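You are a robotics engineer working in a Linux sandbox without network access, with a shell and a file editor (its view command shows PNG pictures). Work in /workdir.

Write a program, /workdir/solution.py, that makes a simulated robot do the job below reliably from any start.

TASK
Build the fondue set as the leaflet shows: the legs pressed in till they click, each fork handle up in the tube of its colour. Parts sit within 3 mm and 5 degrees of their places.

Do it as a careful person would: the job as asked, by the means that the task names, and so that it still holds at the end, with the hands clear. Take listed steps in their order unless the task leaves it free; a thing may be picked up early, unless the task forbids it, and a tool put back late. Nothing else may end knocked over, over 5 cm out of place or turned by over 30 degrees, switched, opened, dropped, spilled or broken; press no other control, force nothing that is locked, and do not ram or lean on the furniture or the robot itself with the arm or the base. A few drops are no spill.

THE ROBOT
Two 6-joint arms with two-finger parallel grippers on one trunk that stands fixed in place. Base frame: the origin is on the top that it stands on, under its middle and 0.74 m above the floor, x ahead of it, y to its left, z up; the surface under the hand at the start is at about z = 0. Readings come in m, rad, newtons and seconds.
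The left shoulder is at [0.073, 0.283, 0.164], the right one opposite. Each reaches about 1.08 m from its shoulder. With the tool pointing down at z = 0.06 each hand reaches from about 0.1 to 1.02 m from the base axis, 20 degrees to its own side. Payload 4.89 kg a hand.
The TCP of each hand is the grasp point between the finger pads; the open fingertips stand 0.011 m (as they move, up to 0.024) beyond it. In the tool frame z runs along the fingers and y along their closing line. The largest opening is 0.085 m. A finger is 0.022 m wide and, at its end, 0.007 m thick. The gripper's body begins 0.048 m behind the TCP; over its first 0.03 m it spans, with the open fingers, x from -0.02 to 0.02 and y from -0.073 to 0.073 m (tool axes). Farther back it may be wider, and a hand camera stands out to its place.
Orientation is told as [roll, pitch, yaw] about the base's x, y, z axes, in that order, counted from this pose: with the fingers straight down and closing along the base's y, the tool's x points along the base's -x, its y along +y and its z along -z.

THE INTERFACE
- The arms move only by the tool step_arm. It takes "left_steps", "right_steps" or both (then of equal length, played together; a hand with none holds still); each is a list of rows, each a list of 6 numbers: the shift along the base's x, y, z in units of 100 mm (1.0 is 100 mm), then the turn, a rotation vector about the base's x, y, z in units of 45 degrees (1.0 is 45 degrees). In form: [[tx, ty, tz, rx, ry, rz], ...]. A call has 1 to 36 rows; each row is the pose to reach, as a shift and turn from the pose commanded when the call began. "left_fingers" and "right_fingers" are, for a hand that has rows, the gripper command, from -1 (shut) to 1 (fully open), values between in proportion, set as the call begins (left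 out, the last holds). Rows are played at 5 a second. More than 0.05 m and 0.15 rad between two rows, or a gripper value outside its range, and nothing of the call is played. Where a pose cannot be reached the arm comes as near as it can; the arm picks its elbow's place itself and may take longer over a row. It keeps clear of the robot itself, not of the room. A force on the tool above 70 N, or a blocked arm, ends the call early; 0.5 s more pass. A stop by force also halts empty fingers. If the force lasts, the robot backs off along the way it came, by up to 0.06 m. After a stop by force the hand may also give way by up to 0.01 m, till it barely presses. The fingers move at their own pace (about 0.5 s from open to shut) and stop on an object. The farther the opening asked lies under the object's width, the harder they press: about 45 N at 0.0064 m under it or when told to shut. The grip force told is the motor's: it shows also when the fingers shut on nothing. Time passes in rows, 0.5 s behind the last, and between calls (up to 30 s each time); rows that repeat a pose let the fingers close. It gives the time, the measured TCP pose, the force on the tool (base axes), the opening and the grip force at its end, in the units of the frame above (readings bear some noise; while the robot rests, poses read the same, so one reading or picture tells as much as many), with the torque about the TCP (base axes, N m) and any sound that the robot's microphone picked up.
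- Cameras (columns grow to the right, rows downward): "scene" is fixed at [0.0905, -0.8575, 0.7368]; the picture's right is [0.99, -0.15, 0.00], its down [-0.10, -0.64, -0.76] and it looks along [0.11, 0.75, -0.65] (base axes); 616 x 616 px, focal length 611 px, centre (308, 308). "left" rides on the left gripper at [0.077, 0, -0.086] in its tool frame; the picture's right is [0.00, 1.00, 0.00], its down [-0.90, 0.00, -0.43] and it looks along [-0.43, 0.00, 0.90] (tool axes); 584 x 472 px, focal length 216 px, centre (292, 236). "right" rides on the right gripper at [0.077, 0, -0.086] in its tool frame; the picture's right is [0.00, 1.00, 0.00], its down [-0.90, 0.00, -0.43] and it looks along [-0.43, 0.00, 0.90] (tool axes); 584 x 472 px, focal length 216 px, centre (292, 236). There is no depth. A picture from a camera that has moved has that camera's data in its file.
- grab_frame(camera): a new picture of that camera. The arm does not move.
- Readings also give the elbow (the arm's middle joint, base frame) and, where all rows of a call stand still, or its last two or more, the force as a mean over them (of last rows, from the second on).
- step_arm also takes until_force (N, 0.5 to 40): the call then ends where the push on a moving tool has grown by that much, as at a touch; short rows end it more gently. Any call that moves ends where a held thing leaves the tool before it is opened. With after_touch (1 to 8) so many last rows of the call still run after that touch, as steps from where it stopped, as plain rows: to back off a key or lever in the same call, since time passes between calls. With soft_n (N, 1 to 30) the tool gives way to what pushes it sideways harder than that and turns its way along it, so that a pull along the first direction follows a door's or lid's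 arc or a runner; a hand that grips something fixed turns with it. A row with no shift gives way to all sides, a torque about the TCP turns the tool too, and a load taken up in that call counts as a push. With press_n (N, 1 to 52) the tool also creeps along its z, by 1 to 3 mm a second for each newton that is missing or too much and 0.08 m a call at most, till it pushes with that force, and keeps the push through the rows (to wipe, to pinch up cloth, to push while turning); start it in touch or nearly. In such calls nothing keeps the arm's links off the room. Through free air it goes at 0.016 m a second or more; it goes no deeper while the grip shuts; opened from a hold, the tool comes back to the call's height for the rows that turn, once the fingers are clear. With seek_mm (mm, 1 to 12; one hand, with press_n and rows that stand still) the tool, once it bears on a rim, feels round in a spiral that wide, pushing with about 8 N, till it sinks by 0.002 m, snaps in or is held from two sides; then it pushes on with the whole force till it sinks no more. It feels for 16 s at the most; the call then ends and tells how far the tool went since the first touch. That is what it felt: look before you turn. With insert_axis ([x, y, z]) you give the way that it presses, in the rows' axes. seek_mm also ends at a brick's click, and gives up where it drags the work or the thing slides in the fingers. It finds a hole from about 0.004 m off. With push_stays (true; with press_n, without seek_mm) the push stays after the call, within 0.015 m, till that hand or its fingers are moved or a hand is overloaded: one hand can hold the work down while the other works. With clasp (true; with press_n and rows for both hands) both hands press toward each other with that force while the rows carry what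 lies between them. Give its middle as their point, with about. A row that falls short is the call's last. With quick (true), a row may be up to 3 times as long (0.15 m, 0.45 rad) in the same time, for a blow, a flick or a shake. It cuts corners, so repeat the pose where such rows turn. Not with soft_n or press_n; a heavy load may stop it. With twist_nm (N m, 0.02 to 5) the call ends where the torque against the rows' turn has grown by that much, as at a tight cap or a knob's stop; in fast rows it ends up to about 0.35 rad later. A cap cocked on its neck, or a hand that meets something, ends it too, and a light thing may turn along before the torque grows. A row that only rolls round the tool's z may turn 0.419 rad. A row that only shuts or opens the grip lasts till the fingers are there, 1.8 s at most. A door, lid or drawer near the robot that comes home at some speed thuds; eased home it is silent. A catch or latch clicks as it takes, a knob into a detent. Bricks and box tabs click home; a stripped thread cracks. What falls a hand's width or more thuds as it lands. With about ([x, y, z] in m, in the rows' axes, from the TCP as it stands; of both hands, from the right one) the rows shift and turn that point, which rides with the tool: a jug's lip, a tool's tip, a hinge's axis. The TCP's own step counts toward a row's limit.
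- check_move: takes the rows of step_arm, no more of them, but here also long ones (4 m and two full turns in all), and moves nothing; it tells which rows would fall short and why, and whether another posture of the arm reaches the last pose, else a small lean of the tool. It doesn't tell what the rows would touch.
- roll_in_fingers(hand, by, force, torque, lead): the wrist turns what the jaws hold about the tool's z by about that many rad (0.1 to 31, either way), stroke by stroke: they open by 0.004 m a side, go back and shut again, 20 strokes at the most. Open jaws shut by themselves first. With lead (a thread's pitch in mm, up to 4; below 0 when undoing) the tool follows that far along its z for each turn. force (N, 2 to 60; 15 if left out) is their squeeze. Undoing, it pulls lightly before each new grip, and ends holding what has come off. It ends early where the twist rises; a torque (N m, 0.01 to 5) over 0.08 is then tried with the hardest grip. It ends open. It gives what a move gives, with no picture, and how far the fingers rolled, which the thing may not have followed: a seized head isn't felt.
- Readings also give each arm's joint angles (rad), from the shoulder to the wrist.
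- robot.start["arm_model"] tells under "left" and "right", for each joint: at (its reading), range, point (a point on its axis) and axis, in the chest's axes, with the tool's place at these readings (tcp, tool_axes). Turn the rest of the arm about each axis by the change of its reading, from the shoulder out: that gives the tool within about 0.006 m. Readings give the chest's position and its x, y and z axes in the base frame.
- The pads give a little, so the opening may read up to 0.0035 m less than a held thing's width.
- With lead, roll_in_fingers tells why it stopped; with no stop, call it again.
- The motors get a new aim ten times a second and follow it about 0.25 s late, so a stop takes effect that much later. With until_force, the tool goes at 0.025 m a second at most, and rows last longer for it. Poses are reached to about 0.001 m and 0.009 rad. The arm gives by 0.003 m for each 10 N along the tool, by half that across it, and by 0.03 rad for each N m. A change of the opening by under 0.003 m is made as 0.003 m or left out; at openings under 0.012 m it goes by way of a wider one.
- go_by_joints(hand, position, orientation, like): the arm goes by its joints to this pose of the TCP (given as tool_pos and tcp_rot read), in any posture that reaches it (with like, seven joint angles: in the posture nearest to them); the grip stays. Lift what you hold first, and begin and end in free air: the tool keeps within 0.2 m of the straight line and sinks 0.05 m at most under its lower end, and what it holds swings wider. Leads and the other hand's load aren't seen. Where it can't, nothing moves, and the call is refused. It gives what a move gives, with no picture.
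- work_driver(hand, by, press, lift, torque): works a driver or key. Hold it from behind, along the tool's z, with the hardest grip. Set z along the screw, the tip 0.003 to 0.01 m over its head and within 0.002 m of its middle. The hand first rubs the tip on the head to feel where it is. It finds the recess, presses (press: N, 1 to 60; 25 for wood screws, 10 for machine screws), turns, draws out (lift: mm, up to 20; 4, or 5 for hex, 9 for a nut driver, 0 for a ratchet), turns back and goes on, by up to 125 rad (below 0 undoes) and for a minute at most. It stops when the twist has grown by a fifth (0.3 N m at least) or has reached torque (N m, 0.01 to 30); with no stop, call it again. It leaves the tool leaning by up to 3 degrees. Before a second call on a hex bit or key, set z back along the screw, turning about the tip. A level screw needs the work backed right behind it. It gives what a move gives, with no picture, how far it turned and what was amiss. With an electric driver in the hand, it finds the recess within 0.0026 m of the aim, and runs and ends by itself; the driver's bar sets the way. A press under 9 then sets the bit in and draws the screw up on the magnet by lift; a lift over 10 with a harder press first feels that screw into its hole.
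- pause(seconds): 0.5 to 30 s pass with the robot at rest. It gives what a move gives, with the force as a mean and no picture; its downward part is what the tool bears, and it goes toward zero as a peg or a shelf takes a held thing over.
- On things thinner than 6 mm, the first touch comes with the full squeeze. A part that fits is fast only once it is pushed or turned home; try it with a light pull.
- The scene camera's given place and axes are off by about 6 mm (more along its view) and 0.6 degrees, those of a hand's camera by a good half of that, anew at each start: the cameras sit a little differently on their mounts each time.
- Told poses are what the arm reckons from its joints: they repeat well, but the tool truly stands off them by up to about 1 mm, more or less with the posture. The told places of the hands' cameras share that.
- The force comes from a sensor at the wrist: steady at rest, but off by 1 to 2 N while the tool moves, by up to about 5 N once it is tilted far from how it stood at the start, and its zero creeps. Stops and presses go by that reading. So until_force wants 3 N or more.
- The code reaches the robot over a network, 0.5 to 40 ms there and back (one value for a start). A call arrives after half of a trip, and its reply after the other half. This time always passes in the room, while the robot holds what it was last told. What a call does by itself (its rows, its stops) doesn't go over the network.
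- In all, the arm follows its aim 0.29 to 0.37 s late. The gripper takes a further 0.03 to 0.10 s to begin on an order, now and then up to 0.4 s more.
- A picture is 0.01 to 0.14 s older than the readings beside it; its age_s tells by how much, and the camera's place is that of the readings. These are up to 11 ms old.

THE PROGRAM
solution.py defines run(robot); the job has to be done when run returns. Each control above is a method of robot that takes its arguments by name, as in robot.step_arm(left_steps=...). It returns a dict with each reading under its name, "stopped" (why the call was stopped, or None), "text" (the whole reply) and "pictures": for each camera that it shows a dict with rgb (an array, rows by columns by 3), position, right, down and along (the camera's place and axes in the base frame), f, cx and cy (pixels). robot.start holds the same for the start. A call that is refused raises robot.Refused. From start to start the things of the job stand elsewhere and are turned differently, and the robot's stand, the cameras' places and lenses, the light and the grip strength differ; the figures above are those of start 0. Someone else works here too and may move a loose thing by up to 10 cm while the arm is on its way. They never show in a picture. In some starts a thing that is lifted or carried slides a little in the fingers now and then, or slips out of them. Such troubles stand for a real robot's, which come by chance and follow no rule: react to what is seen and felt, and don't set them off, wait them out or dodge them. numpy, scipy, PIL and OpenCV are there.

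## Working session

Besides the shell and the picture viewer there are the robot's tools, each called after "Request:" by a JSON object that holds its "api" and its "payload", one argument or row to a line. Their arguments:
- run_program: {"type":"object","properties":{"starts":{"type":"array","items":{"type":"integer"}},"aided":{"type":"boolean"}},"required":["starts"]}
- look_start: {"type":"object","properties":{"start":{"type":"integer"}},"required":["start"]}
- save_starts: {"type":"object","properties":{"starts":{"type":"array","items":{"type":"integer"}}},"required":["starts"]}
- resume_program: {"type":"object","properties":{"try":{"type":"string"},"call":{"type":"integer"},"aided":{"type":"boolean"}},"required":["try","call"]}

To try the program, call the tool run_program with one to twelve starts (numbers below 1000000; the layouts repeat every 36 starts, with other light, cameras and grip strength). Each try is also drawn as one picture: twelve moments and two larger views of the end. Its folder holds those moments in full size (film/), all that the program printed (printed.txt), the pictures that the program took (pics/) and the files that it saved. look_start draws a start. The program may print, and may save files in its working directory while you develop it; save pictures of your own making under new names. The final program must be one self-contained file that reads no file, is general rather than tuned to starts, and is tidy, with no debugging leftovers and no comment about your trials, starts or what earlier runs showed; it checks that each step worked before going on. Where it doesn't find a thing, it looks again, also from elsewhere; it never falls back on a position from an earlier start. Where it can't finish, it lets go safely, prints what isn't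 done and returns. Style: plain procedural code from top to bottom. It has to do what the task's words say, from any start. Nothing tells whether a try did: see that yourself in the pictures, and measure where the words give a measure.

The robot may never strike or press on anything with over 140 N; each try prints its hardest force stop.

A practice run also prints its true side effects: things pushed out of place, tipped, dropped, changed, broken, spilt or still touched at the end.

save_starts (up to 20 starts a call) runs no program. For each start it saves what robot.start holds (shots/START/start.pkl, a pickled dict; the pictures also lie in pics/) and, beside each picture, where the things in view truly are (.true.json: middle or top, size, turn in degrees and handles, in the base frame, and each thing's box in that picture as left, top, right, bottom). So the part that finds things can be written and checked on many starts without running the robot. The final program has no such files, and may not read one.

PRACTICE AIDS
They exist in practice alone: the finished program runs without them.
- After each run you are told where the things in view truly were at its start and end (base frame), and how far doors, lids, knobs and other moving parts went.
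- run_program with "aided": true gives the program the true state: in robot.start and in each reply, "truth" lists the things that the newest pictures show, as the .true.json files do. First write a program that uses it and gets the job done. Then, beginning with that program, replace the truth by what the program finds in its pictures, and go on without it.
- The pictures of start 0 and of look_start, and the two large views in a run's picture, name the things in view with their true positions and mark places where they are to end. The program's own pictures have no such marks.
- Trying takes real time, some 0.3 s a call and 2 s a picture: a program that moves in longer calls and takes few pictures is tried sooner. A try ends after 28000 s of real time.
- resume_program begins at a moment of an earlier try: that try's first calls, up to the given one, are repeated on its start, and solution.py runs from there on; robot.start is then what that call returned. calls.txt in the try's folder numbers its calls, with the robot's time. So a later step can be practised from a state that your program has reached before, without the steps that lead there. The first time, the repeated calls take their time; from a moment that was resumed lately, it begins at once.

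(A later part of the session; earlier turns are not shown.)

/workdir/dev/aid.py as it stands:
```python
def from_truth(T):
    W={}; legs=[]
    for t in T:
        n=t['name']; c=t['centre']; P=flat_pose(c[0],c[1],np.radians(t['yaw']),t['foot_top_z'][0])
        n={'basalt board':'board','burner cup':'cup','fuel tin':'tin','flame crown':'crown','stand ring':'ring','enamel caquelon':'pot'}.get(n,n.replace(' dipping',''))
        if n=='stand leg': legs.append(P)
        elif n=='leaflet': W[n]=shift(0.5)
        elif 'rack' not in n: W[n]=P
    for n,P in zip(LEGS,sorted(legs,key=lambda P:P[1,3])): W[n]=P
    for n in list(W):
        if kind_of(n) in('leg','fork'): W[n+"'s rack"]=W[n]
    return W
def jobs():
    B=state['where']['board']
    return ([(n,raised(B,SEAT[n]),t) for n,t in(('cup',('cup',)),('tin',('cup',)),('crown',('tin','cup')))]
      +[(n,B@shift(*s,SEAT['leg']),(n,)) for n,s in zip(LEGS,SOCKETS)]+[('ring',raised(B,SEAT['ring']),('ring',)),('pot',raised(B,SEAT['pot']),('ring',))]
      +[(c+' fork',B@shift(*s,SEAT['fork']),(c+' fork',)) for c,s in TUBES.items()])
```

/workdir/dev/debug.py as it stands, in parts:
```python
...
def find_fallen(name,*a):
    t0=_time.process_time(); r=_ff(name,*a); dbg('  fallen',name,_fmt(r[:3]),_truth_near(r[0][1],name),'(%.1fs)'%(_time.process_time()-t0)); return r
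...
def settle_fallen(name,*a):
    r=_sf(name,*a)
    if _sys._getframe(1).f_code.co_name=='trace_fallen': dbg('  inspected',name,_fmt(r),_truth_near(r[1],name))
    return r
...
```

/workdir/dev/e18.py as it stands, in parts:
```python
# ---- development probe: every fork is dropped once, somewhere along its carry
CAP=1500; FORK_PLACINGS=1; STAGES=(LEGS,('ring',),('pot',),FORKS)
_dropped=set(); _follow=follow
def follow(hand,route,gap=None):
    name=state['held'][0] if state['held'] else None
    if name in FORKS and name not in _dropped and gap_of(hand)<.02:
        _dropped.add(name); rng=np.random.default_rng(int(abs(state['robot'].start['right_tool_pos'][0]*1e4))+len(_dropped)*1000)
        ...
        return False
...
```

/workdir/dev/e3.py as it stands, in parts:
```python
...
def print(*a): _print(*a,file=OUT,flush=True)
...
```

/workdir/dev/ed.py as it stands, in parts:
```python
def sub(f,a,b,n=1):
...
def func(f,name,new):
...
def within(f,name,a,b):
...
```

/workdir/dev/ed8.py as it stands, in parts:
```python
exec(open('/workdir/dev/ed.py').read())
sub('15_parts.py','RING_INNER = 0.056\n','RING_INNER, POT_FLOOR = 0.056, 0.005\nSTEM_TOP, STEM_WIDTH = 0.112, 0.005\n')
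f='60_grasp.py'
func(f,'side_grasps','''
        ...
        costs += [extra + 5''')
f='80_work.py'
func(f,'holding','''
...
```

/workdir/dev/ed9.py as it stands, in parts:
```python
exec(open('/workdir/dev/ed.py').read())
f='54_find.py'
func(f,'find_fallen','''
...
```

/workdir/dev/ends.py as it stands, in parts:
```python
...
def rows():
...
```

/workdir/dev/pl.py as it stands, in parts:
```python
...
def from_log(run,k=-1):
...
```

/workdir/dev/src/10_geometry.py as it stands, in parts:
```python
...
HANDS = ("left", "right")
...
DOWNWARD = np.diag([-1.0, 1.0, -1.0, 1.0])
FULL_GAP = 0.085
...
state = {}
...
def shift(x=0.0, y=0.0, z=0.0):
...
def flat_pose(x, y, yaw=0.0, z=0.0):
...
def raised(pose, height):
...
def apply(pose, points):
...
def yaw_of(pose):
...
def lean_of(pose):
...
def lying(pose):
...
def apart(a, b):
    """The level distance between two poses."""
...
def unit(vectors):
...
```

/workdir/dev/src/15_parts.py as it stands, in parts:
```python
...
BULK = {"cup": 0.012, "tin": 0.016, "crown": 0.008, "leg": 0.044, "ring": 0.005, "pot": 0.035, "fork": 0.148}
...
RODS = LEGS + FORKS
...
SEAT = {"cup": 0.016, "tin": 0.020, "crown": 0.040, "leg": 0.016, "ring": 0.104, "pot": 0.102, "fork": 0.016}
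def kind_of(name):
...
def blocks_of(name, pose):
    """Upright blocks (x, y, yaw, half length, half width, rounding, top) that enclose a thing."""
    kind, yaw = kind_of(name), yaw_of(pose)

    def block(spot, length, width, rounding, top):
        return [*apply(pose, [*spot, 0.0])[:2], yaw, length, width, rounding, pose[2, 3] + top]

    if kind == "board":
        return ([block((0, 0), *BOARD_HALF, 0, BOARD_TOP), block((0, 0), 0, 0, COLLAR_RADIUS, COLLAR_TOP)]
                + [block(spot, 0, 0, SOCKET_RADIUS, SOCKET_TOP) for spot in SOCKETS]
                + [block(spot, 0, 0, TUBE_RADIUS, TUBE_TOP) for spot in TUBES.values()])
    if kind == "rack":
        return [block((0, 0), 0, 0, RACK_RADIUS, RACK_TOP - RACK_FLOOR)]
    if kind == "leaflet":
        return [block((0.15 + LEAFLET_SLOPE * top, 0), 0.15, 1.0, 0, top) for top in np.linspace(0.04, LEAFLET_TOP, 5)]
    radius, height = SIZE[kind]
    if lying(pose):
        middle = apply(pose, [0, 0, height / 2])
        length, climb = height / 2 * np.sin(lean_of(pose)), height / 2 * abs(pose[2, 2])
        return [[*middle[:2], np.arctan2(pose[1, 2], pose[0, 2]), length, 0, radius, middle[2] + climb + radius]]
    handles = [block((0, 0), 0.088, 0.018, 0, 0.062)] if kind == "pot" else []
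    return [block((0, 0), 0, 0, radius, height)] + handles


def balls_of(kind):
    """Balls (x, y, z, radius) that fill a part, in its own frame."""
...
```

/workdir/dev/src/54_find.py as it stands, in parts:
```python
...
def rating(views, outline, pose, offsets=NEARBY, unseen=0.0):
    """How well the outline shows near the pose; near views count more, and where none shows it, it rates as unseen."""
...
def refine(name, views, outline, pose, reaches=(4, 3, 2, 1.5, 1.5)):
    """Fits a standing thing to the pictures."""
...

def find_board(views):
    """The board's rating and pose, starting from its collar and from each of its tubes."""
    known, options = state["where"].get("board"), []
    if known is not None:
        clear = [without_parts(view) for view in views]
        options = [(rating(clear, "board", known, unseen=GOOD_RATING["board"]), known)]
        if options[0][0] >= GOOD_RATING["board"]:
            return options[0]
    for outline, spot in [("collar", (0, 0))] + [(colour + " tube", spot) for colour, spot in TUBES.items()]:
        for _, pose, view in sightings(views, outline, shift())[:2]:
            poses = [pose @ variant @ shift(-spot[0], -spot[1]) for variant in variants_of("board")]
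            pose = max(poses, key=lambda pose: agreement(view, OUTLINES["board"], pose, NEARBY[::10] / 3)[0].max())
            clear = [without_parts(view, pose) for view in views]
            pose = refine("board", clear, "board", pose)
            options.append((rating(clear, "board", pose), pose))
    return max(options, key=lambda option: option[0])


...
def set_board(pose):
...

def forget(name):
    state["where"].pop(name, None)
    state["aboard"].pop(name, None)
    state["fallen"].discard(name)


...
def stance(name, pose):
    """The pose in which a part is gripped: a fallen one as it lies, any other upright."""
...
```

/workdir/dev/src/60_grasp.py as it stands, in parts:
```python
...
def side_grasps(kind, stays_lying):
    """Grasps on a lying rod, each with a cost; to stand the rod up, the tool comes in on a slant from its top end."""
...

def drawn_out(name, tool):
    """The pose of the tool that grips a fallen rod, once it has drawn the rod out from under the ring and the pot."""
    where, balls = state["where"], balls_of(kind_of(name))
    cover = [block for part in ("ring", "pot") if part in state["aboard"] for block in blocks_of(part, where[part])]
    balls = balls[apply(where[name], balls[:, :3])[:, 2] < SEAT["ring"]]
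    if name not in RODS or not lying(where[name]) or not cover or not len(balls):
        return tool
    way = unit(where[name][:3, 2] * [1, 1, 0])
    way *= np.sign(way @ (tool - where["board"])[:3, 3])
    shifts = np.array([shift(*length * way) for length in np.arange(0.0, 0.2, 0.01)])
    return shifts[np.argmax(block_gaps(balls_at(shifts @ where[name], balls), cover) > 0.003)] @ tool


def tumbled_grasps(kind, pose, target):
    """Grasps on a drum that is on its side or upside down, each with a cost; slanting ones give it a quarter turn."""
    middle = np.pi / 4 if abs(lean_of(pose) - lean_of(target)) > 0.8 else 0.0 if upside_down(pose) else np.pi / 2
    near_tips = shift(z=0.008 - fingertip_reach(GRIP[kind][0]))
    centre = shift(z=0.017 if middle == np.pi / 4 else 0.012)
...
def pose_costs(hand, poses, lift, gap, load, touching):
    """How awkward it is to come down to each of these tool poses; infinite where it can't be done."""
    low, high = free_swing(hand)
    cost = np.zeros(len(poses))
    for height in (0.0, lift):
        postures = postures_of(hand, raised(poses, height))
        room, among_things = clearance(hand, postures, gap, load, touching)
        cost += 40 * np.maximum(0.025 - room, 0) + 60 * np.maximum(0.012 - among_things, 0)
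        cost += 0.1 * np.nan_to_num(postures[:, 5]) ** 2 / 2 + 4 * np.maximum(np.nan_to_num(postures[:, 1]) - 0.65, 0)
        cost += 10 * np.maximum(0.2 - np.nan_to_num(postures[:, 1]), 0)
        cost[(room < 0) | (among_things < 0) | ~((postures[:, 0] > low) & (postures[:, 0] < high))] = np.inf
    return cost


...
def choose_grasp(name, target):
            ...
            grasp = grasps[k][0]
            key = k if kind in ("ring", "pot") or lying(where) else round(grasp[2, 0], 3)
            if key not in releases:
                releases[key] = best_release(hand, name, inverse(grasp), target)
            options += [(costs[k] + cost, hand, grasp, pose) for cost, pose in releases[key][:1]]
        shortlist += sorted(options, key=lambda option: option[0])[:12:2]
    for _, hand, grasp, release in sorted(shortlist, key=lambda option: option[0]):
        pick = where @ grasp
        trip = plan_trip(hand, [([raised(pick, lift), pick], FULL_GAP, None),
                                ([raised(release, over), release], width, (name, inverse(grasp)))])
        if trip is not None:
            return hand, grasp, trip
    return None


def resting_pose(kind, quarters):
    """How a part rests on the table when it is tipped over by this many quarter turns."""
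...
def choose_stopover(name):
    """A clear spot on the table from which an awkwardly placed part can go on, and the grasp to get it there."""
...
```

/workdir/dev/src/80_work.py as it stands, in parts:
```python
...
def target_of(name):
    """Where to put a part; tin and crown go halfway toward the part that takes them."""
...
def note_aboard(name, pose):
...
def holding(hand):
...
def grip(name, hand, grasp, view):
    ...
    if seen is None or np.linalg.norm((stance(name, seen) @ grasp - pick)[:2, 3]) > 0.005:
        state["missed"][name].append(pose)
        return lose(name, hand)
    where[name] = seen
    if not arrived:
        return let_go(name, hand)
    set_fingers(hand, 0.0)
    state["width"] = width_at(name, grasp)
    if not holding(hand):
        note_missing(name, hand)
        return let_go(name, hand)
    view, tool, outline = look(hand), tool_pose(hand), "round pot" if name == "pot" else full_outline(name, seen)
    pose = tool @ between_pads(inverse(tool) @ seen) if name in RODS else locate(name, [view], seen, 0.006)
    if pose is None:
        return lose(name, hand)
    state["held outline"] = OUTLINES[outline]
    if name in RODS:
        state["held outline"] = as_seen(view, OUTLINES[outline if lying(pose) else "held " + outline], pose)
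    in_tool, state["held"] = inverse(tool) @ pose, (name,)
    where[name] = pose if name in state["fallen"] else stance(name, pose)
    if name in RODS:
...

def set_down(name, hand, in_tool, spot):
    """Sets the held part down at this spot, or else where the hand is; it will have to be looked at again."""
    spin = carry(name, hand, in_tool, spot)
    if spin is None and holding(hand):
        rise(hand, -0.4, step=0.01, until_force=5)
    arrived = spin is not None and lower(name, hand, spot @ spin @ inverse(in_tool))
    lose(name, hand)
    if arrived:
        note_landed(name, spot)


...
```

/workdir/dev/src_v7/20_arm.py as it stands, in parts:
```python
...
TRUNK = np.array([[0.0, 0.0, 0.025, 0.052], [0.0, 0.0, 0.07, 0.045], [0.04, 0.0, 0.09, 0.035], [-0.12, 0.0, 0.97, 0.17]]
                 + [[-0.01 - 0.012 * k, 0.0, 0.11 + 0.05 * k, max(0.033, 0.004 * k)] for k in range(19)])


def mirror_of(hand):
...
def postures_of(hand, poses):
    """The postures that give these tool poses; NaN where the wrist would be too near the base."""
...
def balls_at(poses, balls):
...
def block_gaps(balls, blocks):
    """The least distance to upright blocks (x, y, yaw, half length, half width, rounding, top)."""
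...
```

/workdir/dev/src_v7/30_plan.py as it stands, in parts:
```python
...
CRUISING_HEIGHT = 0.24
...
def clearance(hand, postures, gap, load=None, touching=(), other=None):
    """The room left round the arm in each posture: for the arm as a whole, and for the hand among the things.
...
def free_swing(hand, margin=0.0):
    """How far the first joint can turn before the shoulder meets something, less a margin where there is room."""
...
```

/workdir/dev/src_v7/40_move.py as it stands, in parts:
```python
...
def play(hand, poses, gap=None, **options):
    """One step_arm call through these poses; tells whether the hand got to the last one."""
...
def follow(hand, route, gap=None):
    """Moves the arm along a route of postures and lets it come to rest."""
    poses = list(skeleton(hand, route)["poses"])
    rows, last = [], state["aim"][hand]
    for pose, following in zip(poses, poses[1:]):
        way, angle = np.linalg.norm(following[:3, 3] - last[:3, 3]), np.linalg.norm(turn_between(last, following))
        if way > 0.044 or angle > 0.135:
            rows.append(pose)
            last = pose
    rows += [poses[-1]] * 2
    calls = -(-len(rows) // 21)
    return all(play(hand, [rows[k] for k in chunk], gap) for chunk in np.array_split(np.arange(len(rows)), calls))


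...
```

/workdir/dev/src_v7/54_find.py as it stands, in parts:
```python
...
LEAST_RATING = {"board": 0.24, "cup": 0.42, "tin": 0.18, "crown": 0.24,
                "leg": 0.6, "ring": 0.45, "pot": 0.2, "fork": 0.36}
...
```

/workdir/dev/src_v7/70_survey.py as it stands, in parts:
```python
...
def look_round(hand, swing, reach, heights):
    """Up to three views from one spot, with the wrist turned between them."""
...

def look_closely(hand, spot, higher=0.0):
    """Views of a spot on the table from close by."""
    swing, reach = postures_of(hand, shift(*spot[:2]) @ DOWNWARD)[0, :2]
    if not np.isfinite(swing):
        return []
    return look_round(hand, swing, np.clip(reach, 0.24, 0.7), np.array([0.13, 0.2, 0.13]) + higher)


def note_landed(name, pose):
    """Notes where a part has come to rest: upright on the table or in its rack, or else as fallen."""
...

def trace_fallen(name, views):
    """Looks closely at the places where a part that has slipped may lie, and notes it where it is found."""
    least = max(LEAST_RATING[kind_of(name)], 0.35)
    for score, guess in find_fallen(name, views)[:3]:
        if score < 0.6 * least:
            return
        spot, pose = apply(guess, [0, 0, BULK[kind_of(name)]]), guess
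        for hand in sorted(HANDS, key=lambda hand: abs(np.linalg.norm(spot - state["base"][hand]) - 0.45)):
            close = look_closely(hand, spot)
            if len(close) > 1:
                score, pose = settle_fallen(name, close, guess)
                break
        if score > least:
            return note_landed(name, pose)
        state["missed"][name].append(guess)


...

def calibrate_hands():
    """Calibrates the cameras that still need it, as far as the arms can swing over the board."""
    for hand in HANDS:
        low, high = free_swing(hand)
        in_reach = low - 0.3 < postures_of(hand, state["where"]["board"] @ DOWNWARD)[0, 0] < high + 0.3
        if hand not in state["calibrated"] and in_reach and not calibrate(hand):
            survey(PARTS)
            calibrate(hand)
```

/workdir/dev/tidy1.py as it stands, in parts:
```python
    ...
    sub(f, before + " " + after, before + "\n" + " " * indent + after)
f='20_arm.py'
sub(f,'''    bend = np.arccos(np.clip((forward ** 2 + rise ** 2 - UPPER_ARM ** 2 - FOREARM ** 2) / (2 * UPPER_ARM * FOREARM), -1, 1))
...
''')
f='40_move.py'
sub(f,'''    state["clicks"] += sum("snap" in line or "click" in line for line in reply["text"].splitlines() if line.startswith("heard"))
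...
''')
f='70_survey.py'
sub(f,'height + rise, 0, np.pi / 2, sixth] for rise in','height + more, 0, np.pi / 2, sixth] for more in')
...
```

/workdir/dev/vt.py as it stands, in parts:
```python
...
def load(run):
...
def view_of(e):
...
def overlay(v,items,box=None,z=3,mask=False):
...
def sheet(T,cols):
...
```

View /workdir/start0/pics/000_scene.png

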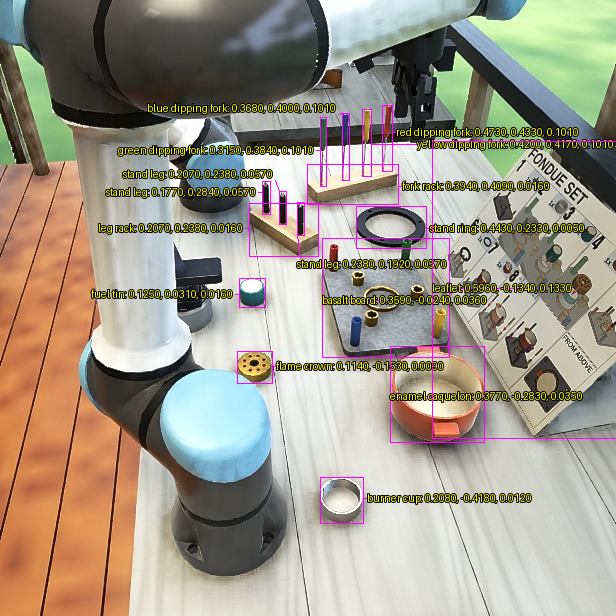

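```bash
cd /workdir && cat > /tmp/t3.py <<'E'
exec(open('/workdir/dev/pl.py').read())
def why(name):
    kind=kind_of(name); where=stance(name,state['where'][name]); grasps=side_grasps(kind,True)
    picks=np.array([where@g for g,_ in grasps])
    print(name,where[:3,3],where[:3,2],'leaflet',state['where']['leaflet'][0,3])
    for h in HANDS:
        lo,hi=free_swing(h)
        P=postures_of(h,picks); r,a=clearance(h,P,.022,None,(name,))
        c=pose_costs(h,picks,.07,.022,None,(name,))
        print(h,'swing',lo,hi,'posture swings',np.nanmin(P[:,0]),np.nanmax(P[:,0]),'room ok',(r>0).sum(),'things ok',(a>0).sum(),'finite',np.isfinite(c).sum(),len(c))
    t=time.time(); print(choose_stopover(name)[1],time.time()-t)
e=from_log('036_start1',57); print({k:v[:3,3].round(3).tolist() for k,v in state['where'].items()}); 
e=from_log('036_start1',66); why('blue fork')
e=from_log('036_start3',-1); print({k:v[:3,3].round(3).tolist() for k,v in state['where'].items()}); why('yellow fork')
E
OPENBLAS_NUM_THREADS=1 python3 /tmp/t3.py
```

```text
{'board': [0.124, -0.193, 0.0], 'pot': [0.125, -0.193, 0.102], 'ring': [0.124, -0.193, 0.104], 'tin': [0.234, -0.461, 0.0], 'crown': [0.462, -0.281, 0.0], 'cup': [0.375, -0.138, 0.0], "red fork's rack": [0.304, 0.264, 0.008], 'red fork': [0.304, 0.264, 0.008], "green fork's rack": [0.152, 0.288, 0.008], 'green fork': [0.152, 0.288, 0.008], "blue fork's rack": [0.2, 0.284, 0.008], "yellow fork's rack": [0.26, 0.272, 0.008], 'yellow fork': [0.259, 0.273, 0.008], "first leg's rack": [0.192, 0.068, 0.008], 'first leg': [0.058, -0.196, 0.016], "second leg's rack": [0.204, 0.18, 0.008], 'second leg': [0.16, -0.248, 0.016], "third leg's rack": [0.196, 0.128, 0.008], 'third leg': [0.154, -0.134, 0.016], 'leaflet': [0.49, 0.0, 0.0], 'blue fork': [0.24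, 0.05, 0.006]}
blue fork [0.24  0.05  0.006] [-0.933 -0.359  0.012] leaflet 0.4899506866577025
left swing 0.020000000000002682 2.85 posture swings 0.5376064114094135 1.5461595176920753 room ok 54 things ok 70 finite 13 120
right swing -2.85 -1.0999999999999983 posture swings 0.8266889977815781 1.536842790468901 room ok 52 things ok 58 finite 0 120
None 22.141709566116333
{'board': [0.365, -0.034, 0.0], 'pot': [0.366, -0.033, 0.102], 'ring': [0.366, -0.034, 0.104], 'tin': [0.4, -0.205, 0.0], 'crown': [0.216, -0.438, 0.0], 'cup': [0.12, -0.274, 0.0], "red fork's rack": [0.416, 0.364, 0.008], "green fork's rack": [0.272, 0.456, 0.008], "blue fork's rack": [0.32, 0.424, 0.008], "yellow fork's rack": [0.372, 0.396, 0.008], "first leg's rack": [0.168, 0.264, 0.008], 'first leg': [0.376, 0.031, 0.016], "second leg's rack": [0.144, 0.16, 0.008], 'second leg': [0.304, -0.057, 0.016], "third leg's rack": [0.16, 0.208, 0.008], 'third leg': [0.417, -0.076, 0.016], 'leaflet': [0.533, 0.0, 0.0], 'yellow fork': [0.509, 0.218, 0.007], 'blue fork': [0.458, -0.122, 0.016], 'green fork': [0.273, 0.054, 0.016], 'red fork': [0.25, -0.088, 0.016]}
yellow fork [0.509 0.218 0.007] [ 0.096 -0.995  0.008] leaflet 0.5334080382800446
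left swing -2.85 2.85 posture swings -0.10751935506187049 0.6412827273988189 room ok 120 things ok 0 finite 0 120
right swing -2.85 2.85 posture swings 0.34364731572834284 0.8890599751044848 room ok 118 things ok 0 finite 0 120
None 6.820775747299194
```

```bash
cd /workdir && grep -H "left the tool" runs/*/notes.txt | sed 's/runs\///; s/\/notes.txt: */ /; s/F=.*//' | cut -c1-120 | head -40; ls runs | sed 's/_start.*//' | uniq -c | tr '\n' ' '
```

```text
006_start4 lift    l t=97.1 p=[0.1297, 0.0266, 0.0936] 
009_start36 #41 fetch:1126 l t=100.1 p=[0.2087, -0.4167, 0.092] 
009_start36 #191 rise:1076 r t=398.2 p=[0.326, -0.0822, 0.1378] 
017_start38 #214 carry:1216 l t=395.5 p=[0.451, 0.3681, 0.416] 
020_start42 #210 rise:1315 l t=468.9 p=[0.1701, 0.0134, 0.1945] 
020_start43 #79 lift_out:1385 l t=183.4 p=[0.3952, 0.0053, 0.1688] 
022_start53 #39 carry:1407 r t=100.7 p=[0.3868, -0.0725, 0.1227] 
023_start83 #37 lift_out:1390 r t=96.9 p=[0.2443, -0.4693, 0.1089] 
023_start83 #61 lift_out:1390 r t=140.2 p=[0.243, -0.4681, 0.0953] 
026_start85 #179 lift_out:1479 l t=349.1 p=[0.4038, 0.1341, 0.1248] 
026_start88 #231 rise:1400 r t=415.1 p=[0.3009, -0.0433, 0.2191] 
031_start152 #59 carry:1531 r t=139.3 p=[0.3495, 0.1021, 0.1346] 
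031_start152 #148 lift_out:1513 l t=368.3 p=[0.2398, -0.2092, 0.1125] 
031_start152 #286 carry:1531 r t=704.4 p=[0.3171, 0.0674, 0.1602] 
035_start25 #99 lower:1662 l t=1039.4 p=[0.3219, -0.1917, 0.0429] 
036_start11 #151 lift_out:1635 r t=309.0 p=[0.3698, 0.1507, 0.0855] 
      1 002       1 003       1 004       1 005       6 006       1 007      12 008       2 009       4 010       1 011       1 012       1 013       1 014       1 015       1 016       4 017       1 018       1 019       2 020       4 021       6 022      12 023       4 024       3 025      12 026       2 030       3 031       4 032       6 033       1 035       6 036 
```

```bash
cd /workdir && cat > /tmp/t4.py <<'E'
exec(open('/workdir/dev/pl.py').read())
e=from_log('036_start1',66); name='blue fork'
_cg=choose_grasp; _hw=has_way_on
def choose_grasp(n,t):
    r=_cg(n,t); print('  cg',t[:3,3],round(np.degrees(yaw_of(t))),'lying' if lying(t) else 'up',r is not None); return r
_pt=plan_trip; cnt=[0,0]
def plan_trip(h,s):
    r=_pt(h,s); cnt[r is not None]+=1; return r
print(choose_stopover(name)[1],cnt)
E
OPENBLAS_NUM_THREADS=1 python3 /tmp/t4.py | cut -c1-80 | tail -24
```

```text
  cg [0.325 0.065 0.006] -45 lying False
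  cg [0.325 0.005 0.006] 45 lying False
  cg [0.158 0.42  0.006] 0 lying False
  cg [0.255 0.485 0.006] -45 lying False
  cg [0.32  0.163 0.006] -90 lying False
  cg [0.325 0.145 0.006] 45 lying False
  cg [0.32  0.093 0.006] -90 lying False
  cg [0.39  0.513 0.006] -90 lying False
  cg [0.412 0.42  0.006] 180 lying False
  cg [0.255 0.005 0.006] 45 lying False
  cg [ 0.32  -0.328  0.006] -90 lying False
  cg [ 0.325 -0.285  0.006] -45 lying False
  cg [0.39  0.233 0.006] -90 lying False
  cg [0.325 0.135 0.006] -45 lying False
  cg [ 0.325 -0.065  0.006] 45 lying False
  cg [0.39  0.328 0.006] 90 lying False
  cg [ 0.32  -0.257  0.006] -90 lying False
  cg [ 0.32  -0.187  0.006] -90 lying False
  cg [ 0.32  -0.372  0.006] 90 lying False
  cg [ 0.39  -0.512  0.006] 90 lying False
  cg [ 0.32  -0.092  0.006] 90 lying False
  cg [0.087 0.42  0.006] 0 lying False
  cg [0.325 0.075 0.006] 45 lying False
None [88, 0]
```

```bash
cd /workdir && cat > /tmp/t4.py <<'E'
exec(open('/workdir/dev/pl.py').read())
e=from_log('036_start1',66); name='blue fork'
_fr=find_route
def find_route(h,a,b,gap,load=None,other=None):
    r=_fr(h,a,b,gap,load,other)
    if r is None:
        print(h,'from',a,'to',b,gap,load is not None,'ends',[x.round(4) for x in clearance(h,np.array([a,b]),gap,load)])
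    return r
spot=flat_pose(.39,.233,-np.pi/2)@resting_pose('fork',1)
print(choose_grasp(name,spot) is not None)
E
OPENBLAS_NUM_THREADS=1 python3 /tmp/t4.py | cut -c1-220 | tail -12
```

```text
left from [ 1.053  0.394  0.096  0.002  1.559 -1.722] to [ 0.208  0.365  0.116  0.     1.571 -1.363] 0.013 True ends [array([-0.006,  0.024], dtype=float32), array([0.038, 0.04 ], dtype=float32)]
left from [ 1.103  0.399  0.097  0.001  1.559 -1.672] to [ 0.26   0.377  0.116  0.     1.571 -1.311] 0.013 True ends [array([-0.006,  0.029], dtype=float32), array([0.038, 0.048], dtype=float32)]
left from [ 0.96   0.389  0.099  0.068  1.306 -1.824] to [ 0.104  0.346  0.118 -0.028  1.31  -1.463] 0.013 True ends [array([-0.006,  0.012], dtype=float32), array([0.038, 0.046], dtype=float32)]
False
```

```bash
cd /workdir && grep -n "fallen green\|find_things" runs/036_start1/notes.txt | awk -F: '$1>580' | cut -c1-230; cat > /tmp/t5.py <<'E'
exec(open('/workdir/dev/pl.py').read())
exec(open('/workdir/dev/vt.py').read().split("exec(src); ")[1].split('\n',1)[1])
L=load('/workdir/runs/036_start1')
i0=[i for i,e in enumerate(L) if e['tag'].endswith('green fork') and e['tag'].startswith('look_round')][0]
print(i0)
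e=from_log('036_start1',i0+5)
b=[t for t in e['truth']+L[i0]['truth']+L[i0+1]['truth'] if t['name']=='basalt board'][0]
g=[t for x in L[i0:i0+6] for t in x['truth'] if t['name'].startswith('green')][0]; print(b['centre'],b['yaw'],g['centre'],g['yaw'],g['size'])
V=[view_of(x) for x in L[i0:i0+6]]
state['slipped']['fork']=shift(.239,-.042,.37)
for true in (0,1):
    if true: set_board(flat_pose(*b['centre'][:2],np.radians(b['yaw'])))
    t=time.time(); r=find_fallen('green fork',V)
    print([(round(s,2),apply(p,[0,0,.0925]).round(3).tolist(),round(np.degrees(lean_of(p)))) for s,p in r[:4]],time.time()-t)
T=[overlay(v,[],z=1) for v in V]; sheet([cv2.resize(t,None,fx=.75,fy=.75) for t in T],3)
E
OPENBLAS_NUM_THREADS=1 python3 /tmp/t5.py | cut -c1-260
```

```text
605:  find_things [[v159 v160 v161 v162 v163 v164]] -> [red fork green fork]  (1.2s)
619:  fallen green fork [[0.6163 <243.2 0.6 13.6 y169.1 l91.8>] [0.4001 <260.7 -0.9 11.1 y173.8 l91.1>] [0.3803 <222.4 0.1 9.5 y-2.2 l89.5>]] ERR -0.4 1.3 3.7 tilt 90 (16.2s)
645:  find_things [[v159 v160 v161 v162 v163 v164 v180 v181 v182 v183 v184 v185]] -> [red fork green fork]  (1.6s)
659:  fallen green fork [[0.3575 <244.0 0.5 12.5 y-176.7 l91.6>] [0.2383 <260.3 -0.6 11.4 y178.7 l90.8>] [0.2325 <275.5 4.0 19.1 y169.2 l94.1>]] ERR 0.4 0.9 2.9 tilt 90 (30.4s)
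685:  find_things [[v159 v160 v161 v162 v163 v164 v180 v181 v182 v183 v184 v185]] -> [red fork green fork]  (1.8s)
699:  fallen green fork [[0.2247 <210.1 0.8 9.9 y94.0 l90.1>] [0.1922 <299.4 26.1 13.1 y161.4 l91.8>] [0.1873 <243.9 0.4 12.3 y159.3 l91.6>]] ERR -33.5 2.3 2.8 tilt 90 (46.6s)
718:  find_things [[v159 v160 v161 v162 v163 v164 v180 v181 v182 v183 v184 v185]] -> [red fork green fork]  (1.9s)
732:  fallen green fork [[0.1838 <243.9 0.4 12.2 y179.1 l91.5>] [0.1586 <289.3 23.0 33.2 y162.2 l100.2>] [0.1303 <210.7 1.0 10.4 y174.7 l90.4>]] ERR 0.3 1.0 2.7 tilt 90 (82.1s)
751:  find_things [[v236 v237 v238 v239 v240 v241]] -> [cup red fork green fork]  (4.7s)
771:  fallen green fork [[0.1963 <293.8 35.4 35.1 y161.5 l99.7>] [0.1953 <213.7 30.6 28.8 y165.0 l95.2>] [0.1745 <276.5 27.2 38.7 y168.1 l101.0>]] ERR 45.0 14.0 12.5 tilt 90 (13.1s)
159
[0.129, -0.179, 0.036] 98.0 [0.336, -0.005, 0.007] 88.0 [0.013, 0.013, 0.185]
[(np.float64(0.62), [0.336, -0.004, 0.011], 92), (np.float64(0.4), [0.353, -0.005, 0.009], 91), (np.float64(0.38), [0.315, -0.003, 0.01], 89), (np.float64(0.29), [0.368, -0.005, 0.009], 91)] 23.312614917755127
[(np.float64(0.62), [0.336, -0.004, 0.011], 92), (np.float64(0.4), [0.353, -0.005, 0.009], 91), (np.float64(0.38), [0.315, -0.003, 0.01], 89), (np.float64(0.29), [0.368, -0.005, 0.009], 91)] 11.815361738204956
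```

```bash
cd /workdir && sed -n 619,645p runs/036_start1/notes.txt | cut -c1-170; cat > /tmp/t6.py <<'E'
exec(open('/workdir/dev/pl.py').read())
exec(open('/workdir/dev/vt.py').read().split("exec(src); ")[1].split('\n',1)[1])
L=load('/workdir/runs/036_start1')
for i in range(165,180): print(i,L[i]['tag'],L[i]['hand'],L[i]['tool'][:3,3])
E
OPENBLAS_NUM_THREADS=1 python3 /tmp/t6.py | cut -c1-260
```

```text
  fallen green fork [[0.6163 <243.2 0.6 13.6 y169.1 l91.8>] [0.4001 <260.7 -0.9 11.1 y173.8 l91.1>] [0.3803 <222.4 0.1 9.5 y-2.2 l89.5>]] ERR -0.4 1.3 3.7 tilt 90 (16.2s)
   #507 look_round:1431 r t=1339.6 p=[0.3659, -0.8515, 0.1305] F=[-0.3, 0.3, 0.0] g=0.0853 {right_fingers:1} 
   #509 look_round:1431 r t=1344.0 p=[0.3659, -0.8522, 0.2] F=[-0.6, 0.3, -0.4] g=0.0853 {right_fingers:1} 
   #511 look_round:1431 r t=1348.4 p=[0.366, -0.8523, 0.1298] F=[-0.3, -0.4, -0.2] g=0.0853 {right_fingers:1} 
  inspected green fork [0 <243.2 0.6 13.6 y169.1 l91.8>] ERR -0.4 1.3 3.7 tilt 90
   #513 look_round:1431 r t=1349.7 p=[0.3702, -0.8623, 0.13] F=[-0.2, 0.1, -0.1] g=0.0853 {right_fingers:1} 
   #515 look_round:1431 r t=1354.1 p=[0.3701, -0.8619, 0.1998] F=[0.4, 0.3, -0.5] g=0.0853 {right_fingers:1} 
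   #517 look_round:1431 r t=1358.5 p=[0.3706, -0.8623, 0.1298] F=[-0.3, 0.1, 0.0] g=0.0853 {right_fingers:1} 
  inspected green fork [0 <260.7 -0.9 11.1 y173.8 l91.1>] ERR 17.1 0.2 2.3 tilt 90
   #519 look_round:1431 r t=1359.7 p=[0.3623, -0.8414, 0.1296] F=[-0.3, 0.5, -0.6] g=0.0853 {right_fingers:1} 
   #521 look_round:1431 r t=1364.2 p=[0.3619, -0.8409, 0.2005] F=[-0.2, 0.6, -0.9] g=0.0853 {right_fingers:1} 
   #523 look_round:1431 r t=1368.6 p=[0.3622, -0.8406, 0.1299] F=[-0.5, 0.5, 0.1] g=0.0853 {right_fingers:1} 
  inspected green fork [0 <222.4 0.1 9.5 y-2.2 l89.5>] ERR -21.2 1.9 3.3 tilt 90
   #525 look_round:1431 l t=1372.0 p=[0.5097, 0.2859, 0.3302] F=[0.0, 0.6, -0.8] g=0.0853 {left_fingers:1} 
   #527 look_round:1431 l t=1376.3 p=[0.5102, 0.2859, 0.3299] F=[0.1, 0.0, -1.2] g=0.0853 {left_fingers:1} 
   #529 look_round:1431 l t=1380.5 p=[0.5101, 0.2859, 0.3296] F=[-0.3, 0.1, -1.1] g=0.0853 {left_fingers:1} 
   #531 look_round:1431 r t=1382.7 p=[0.3439, -0.7937, 0.3303] F=[-0.5, 0.4, -0.2] g=0.0853 {right_fingers:1} 
   #533 look_round:1431 r t=1387.0 p=[0.344, -0.7938, 0.3298] F=[-0.7, 0.0, -0.2] g=0.0853 {right_fingers:1} 
   #535 look_round:1431 r t=1391.2 p=[0.344, -0.7939, 0.33] F=[0.1, -0.3, -0.1] g=0.0853 {right_fingers:1} 
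  find board [0.3468 <129.9 -182.5 0.0 y98.0 l0.0>]
  find tin [0.4391 <234.2 -461.5 0.0 y0.0 l0.0>]
  find crown [0.6566 <462.0 -280.8 0.0 y0.0 l0.0>]
  find cup [0.5883 <374.6 -137.8 0.0 y0.0 l0.0>]
  find red fork [0.2068 <124.0 432.0 8.0 y0.0 l0.0>]
  find green fork [0.2205 <572.0 468.0 8.0 y0.0 l0.0>]
  find blue fork [0.725 <240.5 50.0 5.9 y-157.9 l89.3>]
  find_things [[v159 v160 v161 v162 v163 v164 v180 v181 v182 v183 v184 v185]] -> [red fork green fork]  (1.6s)
165 look_round:1432 green fork right [ 0.27 -0.6   0.13]
166 look_round:1432 green fork right [ 0.27 -0.6   0.13]
167 look_round:1432 green fork right [ 0.27 -0.6   0.13]
168 look_round:1432 green fork right [ 0.27 -0.6   0.13]
169 look_round:1432 green fork right [ 0.27 -0.6   0.13]
170 look_round:1432 green fork right [ 0.27 -0.6   0.13]
171 look_round:1432 green fork right [ 0.37 -0.85  0.13]
172 look_round:1432 green fork right [ 0.37 -0.85  0.2 ]
173 look_round:1432 green fork right [ 0.37 -0.85  0.13]
174 look_round:1432 green fork right [ 0.37 -0.86  0.13]
175 look_round:1432 green fork right [ 0.37 -0.86  0.2 ]
176 look_round:1432 green fork right [ 0.37 -0.86  0.13]
177 look_round:1432 green fork right [ 0.36 -0.84  0.13]
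178 look_round:1432 green fork right [ 0.36 -0.84  0.2 ]
179 look_round:1432 green fork right [ 0.36 -0.84  0.13]
```

```bash
cd /workdir && cp -r dev/src dev/src_036 && cat > /tmp/p1.py <<'E'
exec(open('/workdir/dev/ed.py').read())
sub('15_parts.py','    if lying(pose):\n        middle','    if lying(pose) or name in RODS and lean_of(pose) > 0.1:\n        middle')
within('40_move.py','follow','''    calls = -(-len(rows) // 21)
    return all(play(hand, [rows[k] for k in chunk], gap) for chunk in np.array_split(np.arange(len(rows)), calls))''',
'''    # A fallen part may lie close to things whose places are only roughly known, so the way down to it is felt out.
    care = {"until_force": 12} if state["fallen"] and not state["held"] and route[-1][2] < CRUISING_HEIGHT else {}
    chunks = np.array_split(np.arange(len(rows)), -(-len(rows) // 21))
    return all(play(hand, [rows[k] for k in chunk], gap, **care) for chunk in chunks)''')
within('54_find.py','find_board','''            return options[0]
''','''            return options[0]
        pose = refine("board", clear, "board", known, (8, 6, 4, 3, 2, 1.5))
        options.append((rating(clear, "board", pose), pose))
''')
func('60_grasp.py','drawn_out','''
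def drawn_out(name, tool):
    """The pose of the tool that grips a fallen rod, once it has drawn the rod clear of the ring, pot and trunk."""
    where = state["where"]
    if name not in RODS or not lying(where[name]):
        return tool
    cover = [block for part in ("ring", "pot") if part in state["aboard"] for block in blocks_of(part, where[part])]
    cover, balls = cover + [TRUNK_BLOCK], balls_at(where[name][None], balls_of(kind_of(name)))[0]
    balls = balls[balls[:, 2] < SEAT["ring"]]
    covered = balls[block_gaps(balls[:, None], cover) < 0.003]
    if not len(covered):
        return tool
    way = unit(where[name][:3, 2] * [1, 1, 0])
    way *= np.sign(way @ (tool[:3, 3] - covered[:, :3].mean(0)))
    shifts = np.array([shift(*length * way) for length in np.arange(0.0, 0.2, 0.01)])
    return shifts[np.argmax(block_gaps(balls_at(shifts, balls), cover) > 0.003)] @ tool
''')
sub('20_arm.py','''0.004 * k)] for k in range(19)])
''','''0.004 * k)] for k in range(19)])
TRUNK_BLOCK = [0.02, 0.0, 0.0, 0.0, 0.0, 0.07, 1.0]
''')
within('60_grasp.py','choose_grasp','''        trip = plan_trip(hand, [([raised(pick, lift), pick], FULL_GAP, None),
''','''        trip = plan_trip(hand, [([raised(pick, lift), pick], FULL_GAP, None),
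                                ([raised(drawn_out(name, pick), lift)], width, None),
''')
func('70_survey.py','look_closely','''
def can_swing_over(hand, spot):
    low, high = free_swing(hand)
    return low - 0.3 < postures_of(hand, shift(*spot[:2]) @ DOWNWARD)[0, 0] < high + 0.3


def look_closely(hand, spot, higher=0.0):
    """Views of a spot on the table from close by."""
    if not can_swing_over(hand, spot):
        return []
    swing, reach = postures_of(hand, shift(*spot[:2]) @ DOWNWARD)[0, :2]
    return look_round(hand, swing, np.clip(reach, 0.24, 0.7), np.array([0.13, 0.2, 0.13]) + higher)
''')
within('70_survey.py','calibrate_hands','''        low, high = free_swing(hand)
        in_reach = low - 0.3 < postures_of(hand, state["where"]["board"] @ DOWNWARD)[0, 0] < high + 0.3
''','''        in_reach = can_swing_over(hand, state["where"]["board"][:3, 3])
''')
within('70_survey.py','trace_fallen','''        for hand in sorted''','''        state["where"][name] = guess
        state["fallen"].add(name)
        for hand in sorted''')
within('70_survey.py','trace_fallen','''        state["missed"][name].append(guess)''','''        forget(name)
        state["missed"][name].append(guess)''')
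within('80_work.py','put','''        if not holding(hand):
            if in_place:
                note_aboard(name, target_of(name))
            break
''','''        if not holding(hand):
            break
''')
within('80_work.py','put','''    set_down(name''','''    if not holding(hand) and apart(state["aim"][hand] @ in_tool, target_of(name)) < 0.06:
        # A part that slips just above its place often falls into it; the next attempt looks there first.
        note_aboard(name, target_of(name))
    set_down(name''')
E
python3 /tmp/p1.py && grep -n "def trace_fallen" -A24 dev/src/70_survey.py && OPENBLAS_NUM_THREADS=1 python3 /tmp/t3.py | cut -c1-150 | grep -v "^{"
```

```text
46:def trace_fallen(name, views):
47-    """Looks closely at the places where a part that has slipped may lie, and notes it where it is found."""
48-    least = max(LEAST_RATING[kind_of(name)], 0.35)
49-    for score, guess in find_fallen(name, views)[:3]:
50-        if score < 0.6 * least:
51-            return
52-        spot, pose = apply(guess, [0, 0, BULK[kind_of(name)]]), guess
53-        state["where"][name] = guess
54-        state["fallen"].add(name)
55-        for hand in sorted(HANDS, key=lambda hand: abs(np.linalg.norm(spot - state["base"][hand]) - 0.45)):
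56-            close = look_closely(hand, spot)
57-            if len(close) > 1:
58-                score, pose = settle_fallen(name, close, guess)
59-                break
60-        if score > least:
61-            return note_landed(name, pose)
62-        forget(name)
63-        state["missed"][name].append(guess)
64-
65-
66-def draw_back():
67-    """Raises both hands, with the arms drawn in."""
68-    for hand in HANDS:
69-        now = posture_now(hand)
70-        travel(hand, vantage(hand, np.clip(now[0], -0.8, 0.7), 0.3, 0.36, now[5]), FULL_GAP)
blue fork [0.24  0.05  0.006] [-0.933 -0.359  0.012] leaflet 0.4899506866577025
left swing 0.020000000000002682 2.85 posture swings 0.5376064114094135 1.5461595176920753 room ok 54 things ok 70 finite 13 120
right swing -2.85 -1.0999999999999983 posture swings 0.8266889977815781 1.536842790468901 room ok 52 things ok 58 finite 0 120
[[ 0.    -1.     0.     0.32 ]
 [ 0.     0.     1.    -0.022]
 [-1.     0.     0.     0.006]
 [ 0.     0.     0.     1.   ]] 0.540247917175293
yellow fork [0.509 0.218 0.007] [ 0.096 -0.995  0.008] leaflet 0.5334080382800446
left swing -2.85 2.85 posture swings -0.10751935506187049 0.6412827273988189 room ok 120 things ok 0 finite 0 120
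right swing -2.85 2.85 posture swings 0.34364731572834284 0.8890599751044848 room ok 118 things ok 0 finite 0 120
None 5.237104892730713
```

```bash
cd /workdir && cat > /tmp/p2.py <<'E'
exec(open('/workdir/dev/ed.py').read())
sub('15_parts.py','or name in RODS and lean_of','or kind in ("leg", "fork") and lean_of')
func('70_survey.py','trace_fallen','''
def inspect_fallen(name, guess):
    """Close views of the place where a part may have fallen, taken without touching it; None if no arm gets there."""
    spot, suspect = apply(guess, [0, 0, BULK[kind_of(name)]]), "suspected " + name
    state["where"][suspect] = guess
    state["fallen"].add(suspect)
    hands = sorted(HANDS, key=lambda hand: abs(np.linalg.norm(spot - state["base"][hand]) - 0.45))
    close = next((views for views in (look_closely(hand, spot) for hand in hands) if len(views) > 1), None)
    forget(suspect)
    return close


def trace_fallen(name, views):
    """Looks closely at the places where a part that has slipped may lie, and notes it where it is found."""
    least = max(LEAST_RATING[kind_of(name)], 0.35)
    for score, guess in find_fallen(name, views)[:3]:
        if score < 0.6 * least:
            return
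        close = inspect_fallen(name, guess)
        score, pose = settle_fallen(name, close, guess) if close else (score, guess)
        if score > least:
            return note_landed(name, pose)
        state["missed"][name].append(guess)
''')
E
python3 /tmp/p2.py && cat dev/e13.py dev/e14.py dev/drop.py | cut -c1-240; sh dev/build.sh dev/e18.py; OPENBLAS_NUM_THREADS=1 timeout 500 python3 dev/sim2.py 0 20 | tail -22 | cut -c1-150
```

```text
SEED=2; DROP_KINDS=('cup','tin','crown','ring','pot'); STAGES=STAGES[:-1]
def build():
    survey(PARTS)
    pass
    all(do_stage(names) for names in STAGES)
# ---- development probe: drops parts on purpose, once each
CAP=2500
_rng=np.random.default_rng(SEED); _plan={}; _play=play
import sys as _s
def play(hand,poses,gap=None,**o):
    name=state['held'][0] if state['held'] else None
    if name and kind_of(name) in DROP_KINDS:
        if not _plan: _rng.random(int(abs(state['robot'].start['right_tool_pos'][0]*1e4))%97)
        if name not in _plan: _plan[name]=['lift' if _rng.random()<.35 else 'carry',_rng.random()]
        f=_s._getframe(1); names=[]
        while f: names.append(f.f_code.co_name); f=f.f_back
        phase='carry' if 'carry' in names else 'lift' if 'lift_out' in names and 'until_force' not in o else None
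        if phase==_plan[name][0] and abs(gap_of(hand)-GRIP[kind_of(name)][0])<.004:
            if phase=='carry' and len(poses)>10 and _rng.random()<.2: _plan[name][0]='carry'; return _play(hand,poses,gap,**o)
            _plan[name][0]='done'; k=max(1,int(_plan[name][1]*len(poses)))
            _play(hand,poses[:k]); _play(hand,(poses[k:]+[poses[-1]]*2)[:2],min(GRIP[kind_of(name)][0]+.016,.085)); dbg('DROPPED',name,phase,_fmt(state['aim'][hand]))
            rise_=raised(state['aim'][hand],.03); _play(hand,[state['aim'][hand]]*3); _play(hand,[rise_]*4,0.0)
            return False
    return _play(hand,poses,gap,**o)
# ---- development probe: tumbles the drums on purpose, once each
CAP=2500; STAGES=STAGES[:3]
_done=set(); _carry=carry
def carry(name,hand,in_tool,target):
    if name in _done: return _carry(name,hand,in_tool,target)
    _done.add(name); rng=np.random.default_rng([int(abs(state['robot'].start['right_tool_pos'][0]*1e4)),len(_done)])
    rise(hand,.08); a=state['aim'][hand]
    for sign in (1,-1):
        ang=rng.uniform(.9,1.3); g=a@turn('y',sign*ang)
        if min(x.min() for x in clearance(hand,postures_of(hand,[blend(a,g,k/6) for k in range(7)]),.06,(name,in_tool)))>0: straight(hand,g); break
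    play(hand,[state['aim'][hand]]*6,.085); dbg('DROPPED',name,'carry',_fmt(state['aim'][hand])); straight(hand,a,gap=0.0)
    return None
def build():
    survey(PARTS)
    all(do_stage(names) for names in STAGES)
# ---- development probe: drops parts on purpose, once each
CAP=2500
_rng=np.random.default_rng(SEED); _plan={}; _play=play
import sys as _s
def play(hand,poses,gap=None,**o):
    name=state['held'][0] if state['held'] else None
    if name and kind_of(name) in DROP_KINDS:
        if not _plan: _rng.random(int(abs(state['robot'].start['right_tool_pos'][0]*1e4))%97)
        if name not in _plan: _plan[name]=['lift' if _rng.random()<.35 else 'carry',_rng.random()]
        f=_s._getframe(1); names=[]
        while f: names.append(f.f_code.co_name); f=f.f_back
        phase='carry' if 'carry' in names else 'lift' if 'lift_out' in names and 'until_force' not in o else None
        if phase==_plan[name][0] and abs(gap_of(hand)-GRIP[kind_of(name)][0])<.004:
            if phase=='carry' and len(poses)>10 and _rng.random()<.2: _plan[name][0]='carry'; return _play(hand,poses,gap,**o)
            _plan[name][0]='done'; k=max(1,int(_plan[name][1]*len(poses)))
            _play(hand,poses[:k]); _play(hand,(poses[k:]+[poses[-1]]*2)[:2],min(GRIP[kind_of(name)][0]+.016,.085)); dbg('DROPPED',name,phase,_fmt(state['aim'][hand]))
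            rise_=raised(state['aim'][hand],.03); _play(hand,[state['aim'][hand]]*3); _play(hand,[rise_]*4,0.0)
            return False
    return _play(hand,poses,gap,**o)
2007 solution.py
0 MISSING 12 ['third leg'] g0.028 B [ 0.359 -0.024] -90 up:r36 NOCARRY cup:r24 NOCARRY cup:l12 NOCARRY cup:l12 NOCARRY cup:l24 NOCARRY cup:l36 NOCARRY
1 MISSING 12 ['third leg'] g0.010 B [ 0.124 -0.192] 93 up:r NOCARRY cup:r NOCARRY cup:r NOCARRY cup:r NOCARRY cup:l NOCARRY cup:l NOCARRY cup:l NOCARR
2 MISSING 12 ['third leg'] g0.022 B [0.284 0.196] -175 up:r NOCARRY cup:r NOCARRY cup:r NOCARRY cup:l NOCARRY cup:l NOCARRY cup:l NOCARRY cup:l NOCARR
3 MISSING 12 ['third leg'] g0.003 B [ 0.365 -0.033] -9  NOCARRY cup:l NOCARRY cup:l NOCARRY cup:l NOCARRY cup:r24 NOCARRY cup:l NOCARRY cup:r36 NOCARR
4 MISSING 12 ['third leg'] g0.019 B [0.345 0.065] -92  NOCARRY cup:l NOCARRY cup:r12 NOCARRY cup:r12 NOCARRY cup:l NOCARRY cup:l NOCARRY cup:l NOCARRY
5 MISSING 12 ['third leg'] g0.032 B [0.353 0.154] -84 up:r NOCARRY cup:l NOCARRY cup:r NOCARRY cup:l NOCARRY cup:l NOCARRY cup:r NOCARRY cup:r NOCARRY
6 MISSING 12 ['third leg'] g0.011 B [0.236 0.027] 101 up:r NOCARRY cup:l NOCARRY cup:r NOCARRY cup:l NOCARRY cup:l NOCARRY cup:r NOCARRY cup:l NOCARRY
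7 MISSING 12 ['third leg'] g0.047 B [ 0.351 -0.033] 164  NOCARRY cup:l NOCARRY cup:r NOCARRY cup:r12 NOCARRY cup:r NOCARRY cup:r NOCARRY cup:l NOCARRY
8 MISSING 12 ['third leg'] g0.019 B [0.349 0.103] 180 ARRY cup:r NOCARRY cup:l12 NOCARRY cup:r12 NOCARRY cup:r NOCARRY cup:l12 NOCARRY cup:l NOCARRY c
9 MISSING 12 ['third leg'] g0.048 B [ 0.213 -0.117] 167 up:l NOCARRY cup:r NOCARRY cup:l NOCARRY cup:r NOCARRY cup:r NOCARRY cup:r NOCARRY cup:r NOCAR
10 MISSING 12 ['third leg'] g0.022 B [0.392 0.065] -108 up:r12 NOCARRY cup:r24 NOCARRY cup:r12 NOCARRY cup:l24 NOCARRY cup:l12 NOCARRY cup:r12 NOCARRY
11 MISSING 12 ['third leg'] g0.003 B [ 0.234 -0.059] -11 up:l12 NOCARRY cup:r12 NOCARRY cup:r24 NOCARRY cup:l12 NOCARRY cup:r12 NOCARRY cup:r24 NOCARR
12 MISSING 12 ['third leg'] g0.007 B [0.323 0.174] 2 up:l NOCARRY cup:r NOCARRY cup:l NOCARRY cup:r NOCARRY cup:r NOCARRY cup:r NOCARRY cup:r NOCARRY 
13 MISSING 12 ['third leg'] g0.082 B [ 0.256 -0.051] 90 :l NOCARRY cup:r NOCARRY cup:l NOCARRY cup:r NOCARRY cup:r12 NOCARRY cup:r NOCARRY cup:l NOCAR
14 MISSING 12 ['third leg'] g0.007 B [0.348 0.157] 101 up:r NOCARRY cup:l NOCARRY cup:l NOCARRY cup:r NOCARRY cup:r NOCARRY cup:l NOCARRY cup:r NOCARR
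15 MISSING 12 ['third leg'] g0.065 B [ 0.377 -0.154] -77 up:r NOCARRY cup:r NOCARRY cup:l NOCARRY cup:r NOCARRY cup:l NOCARRY cup:l NOCARRY cup:l NOCA
16 MISSING 12 ['third leg'] g0.045 B [ 0.339 -0.093] -86 OCARRY cup:r12 NOCARRY cup:r12 NOCARRY cup:l NOCARRY cup:l NOCARRY cup:l NOCARRY cup:r12 NOCA
17 MISSING 12 ['third leg'] g0.042 B [ 0.378 -0.033] 170  NOCARRY cup:r NOCARRY cup:l NOCARRY cup:l12 NOCARRY cup:r NOCARRY cup:l12 NOCARRY cup:l NOCA
18 MISSING 12 ['third leg'] g0.052 B [ 0.372 -0.015] -176 up:r NOCARRY cup:l NOCARRY cup:l NOCARRY cup:r NOCARRY cup:r NOCARRY cup:l NOCARRY cup:r NOC
19 MISSING 12 ['third leg'] g0.000 B [ 0.312 -0.038] -18 up:r NOCARRY cup:r NOCARRY cup:r NOCARRY cup:r NOCARRY cup:r NOCARRY cup:r NOCARRY cup:r NOCA
failed 20 of 20
```

```bash
cd /workdir && grep -n "finger_gap\|holding\|width\|NOCARRY" dev/sim2.py | cut -c1-240
```

```text
7:np.set_printoptions(precision=3,suppress=True,linewidth=200)
32:    if gap is not None: state['reading'][hand+'_finger_gap']=gap
50:    state['tried'][name].append((hand,state['aim'][hand])); state['held']=(name,); state['reading'][hand+'_finger_gap']=GRIP[k][0]
52:    if spin is None: LOG.append('NOCARRY'); return False
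```

```bash
cd /workdir && sed -i "50s/state\['held'\]=(name,);/state['held']=(name,); state['width']=GRIP[k][0];/" dev/sim2.py && OPENBLAS_NUM_THREADS=1 timeout 560 python3 dev/sim2.py 0 20 | tail -6 | cut -c1-200
```

```text
17 MISSING 10 ['third leg'] g0.042 B [ 0.378 -0.033] 170 S cup:r tin:rSS
failed 1 of 20
```

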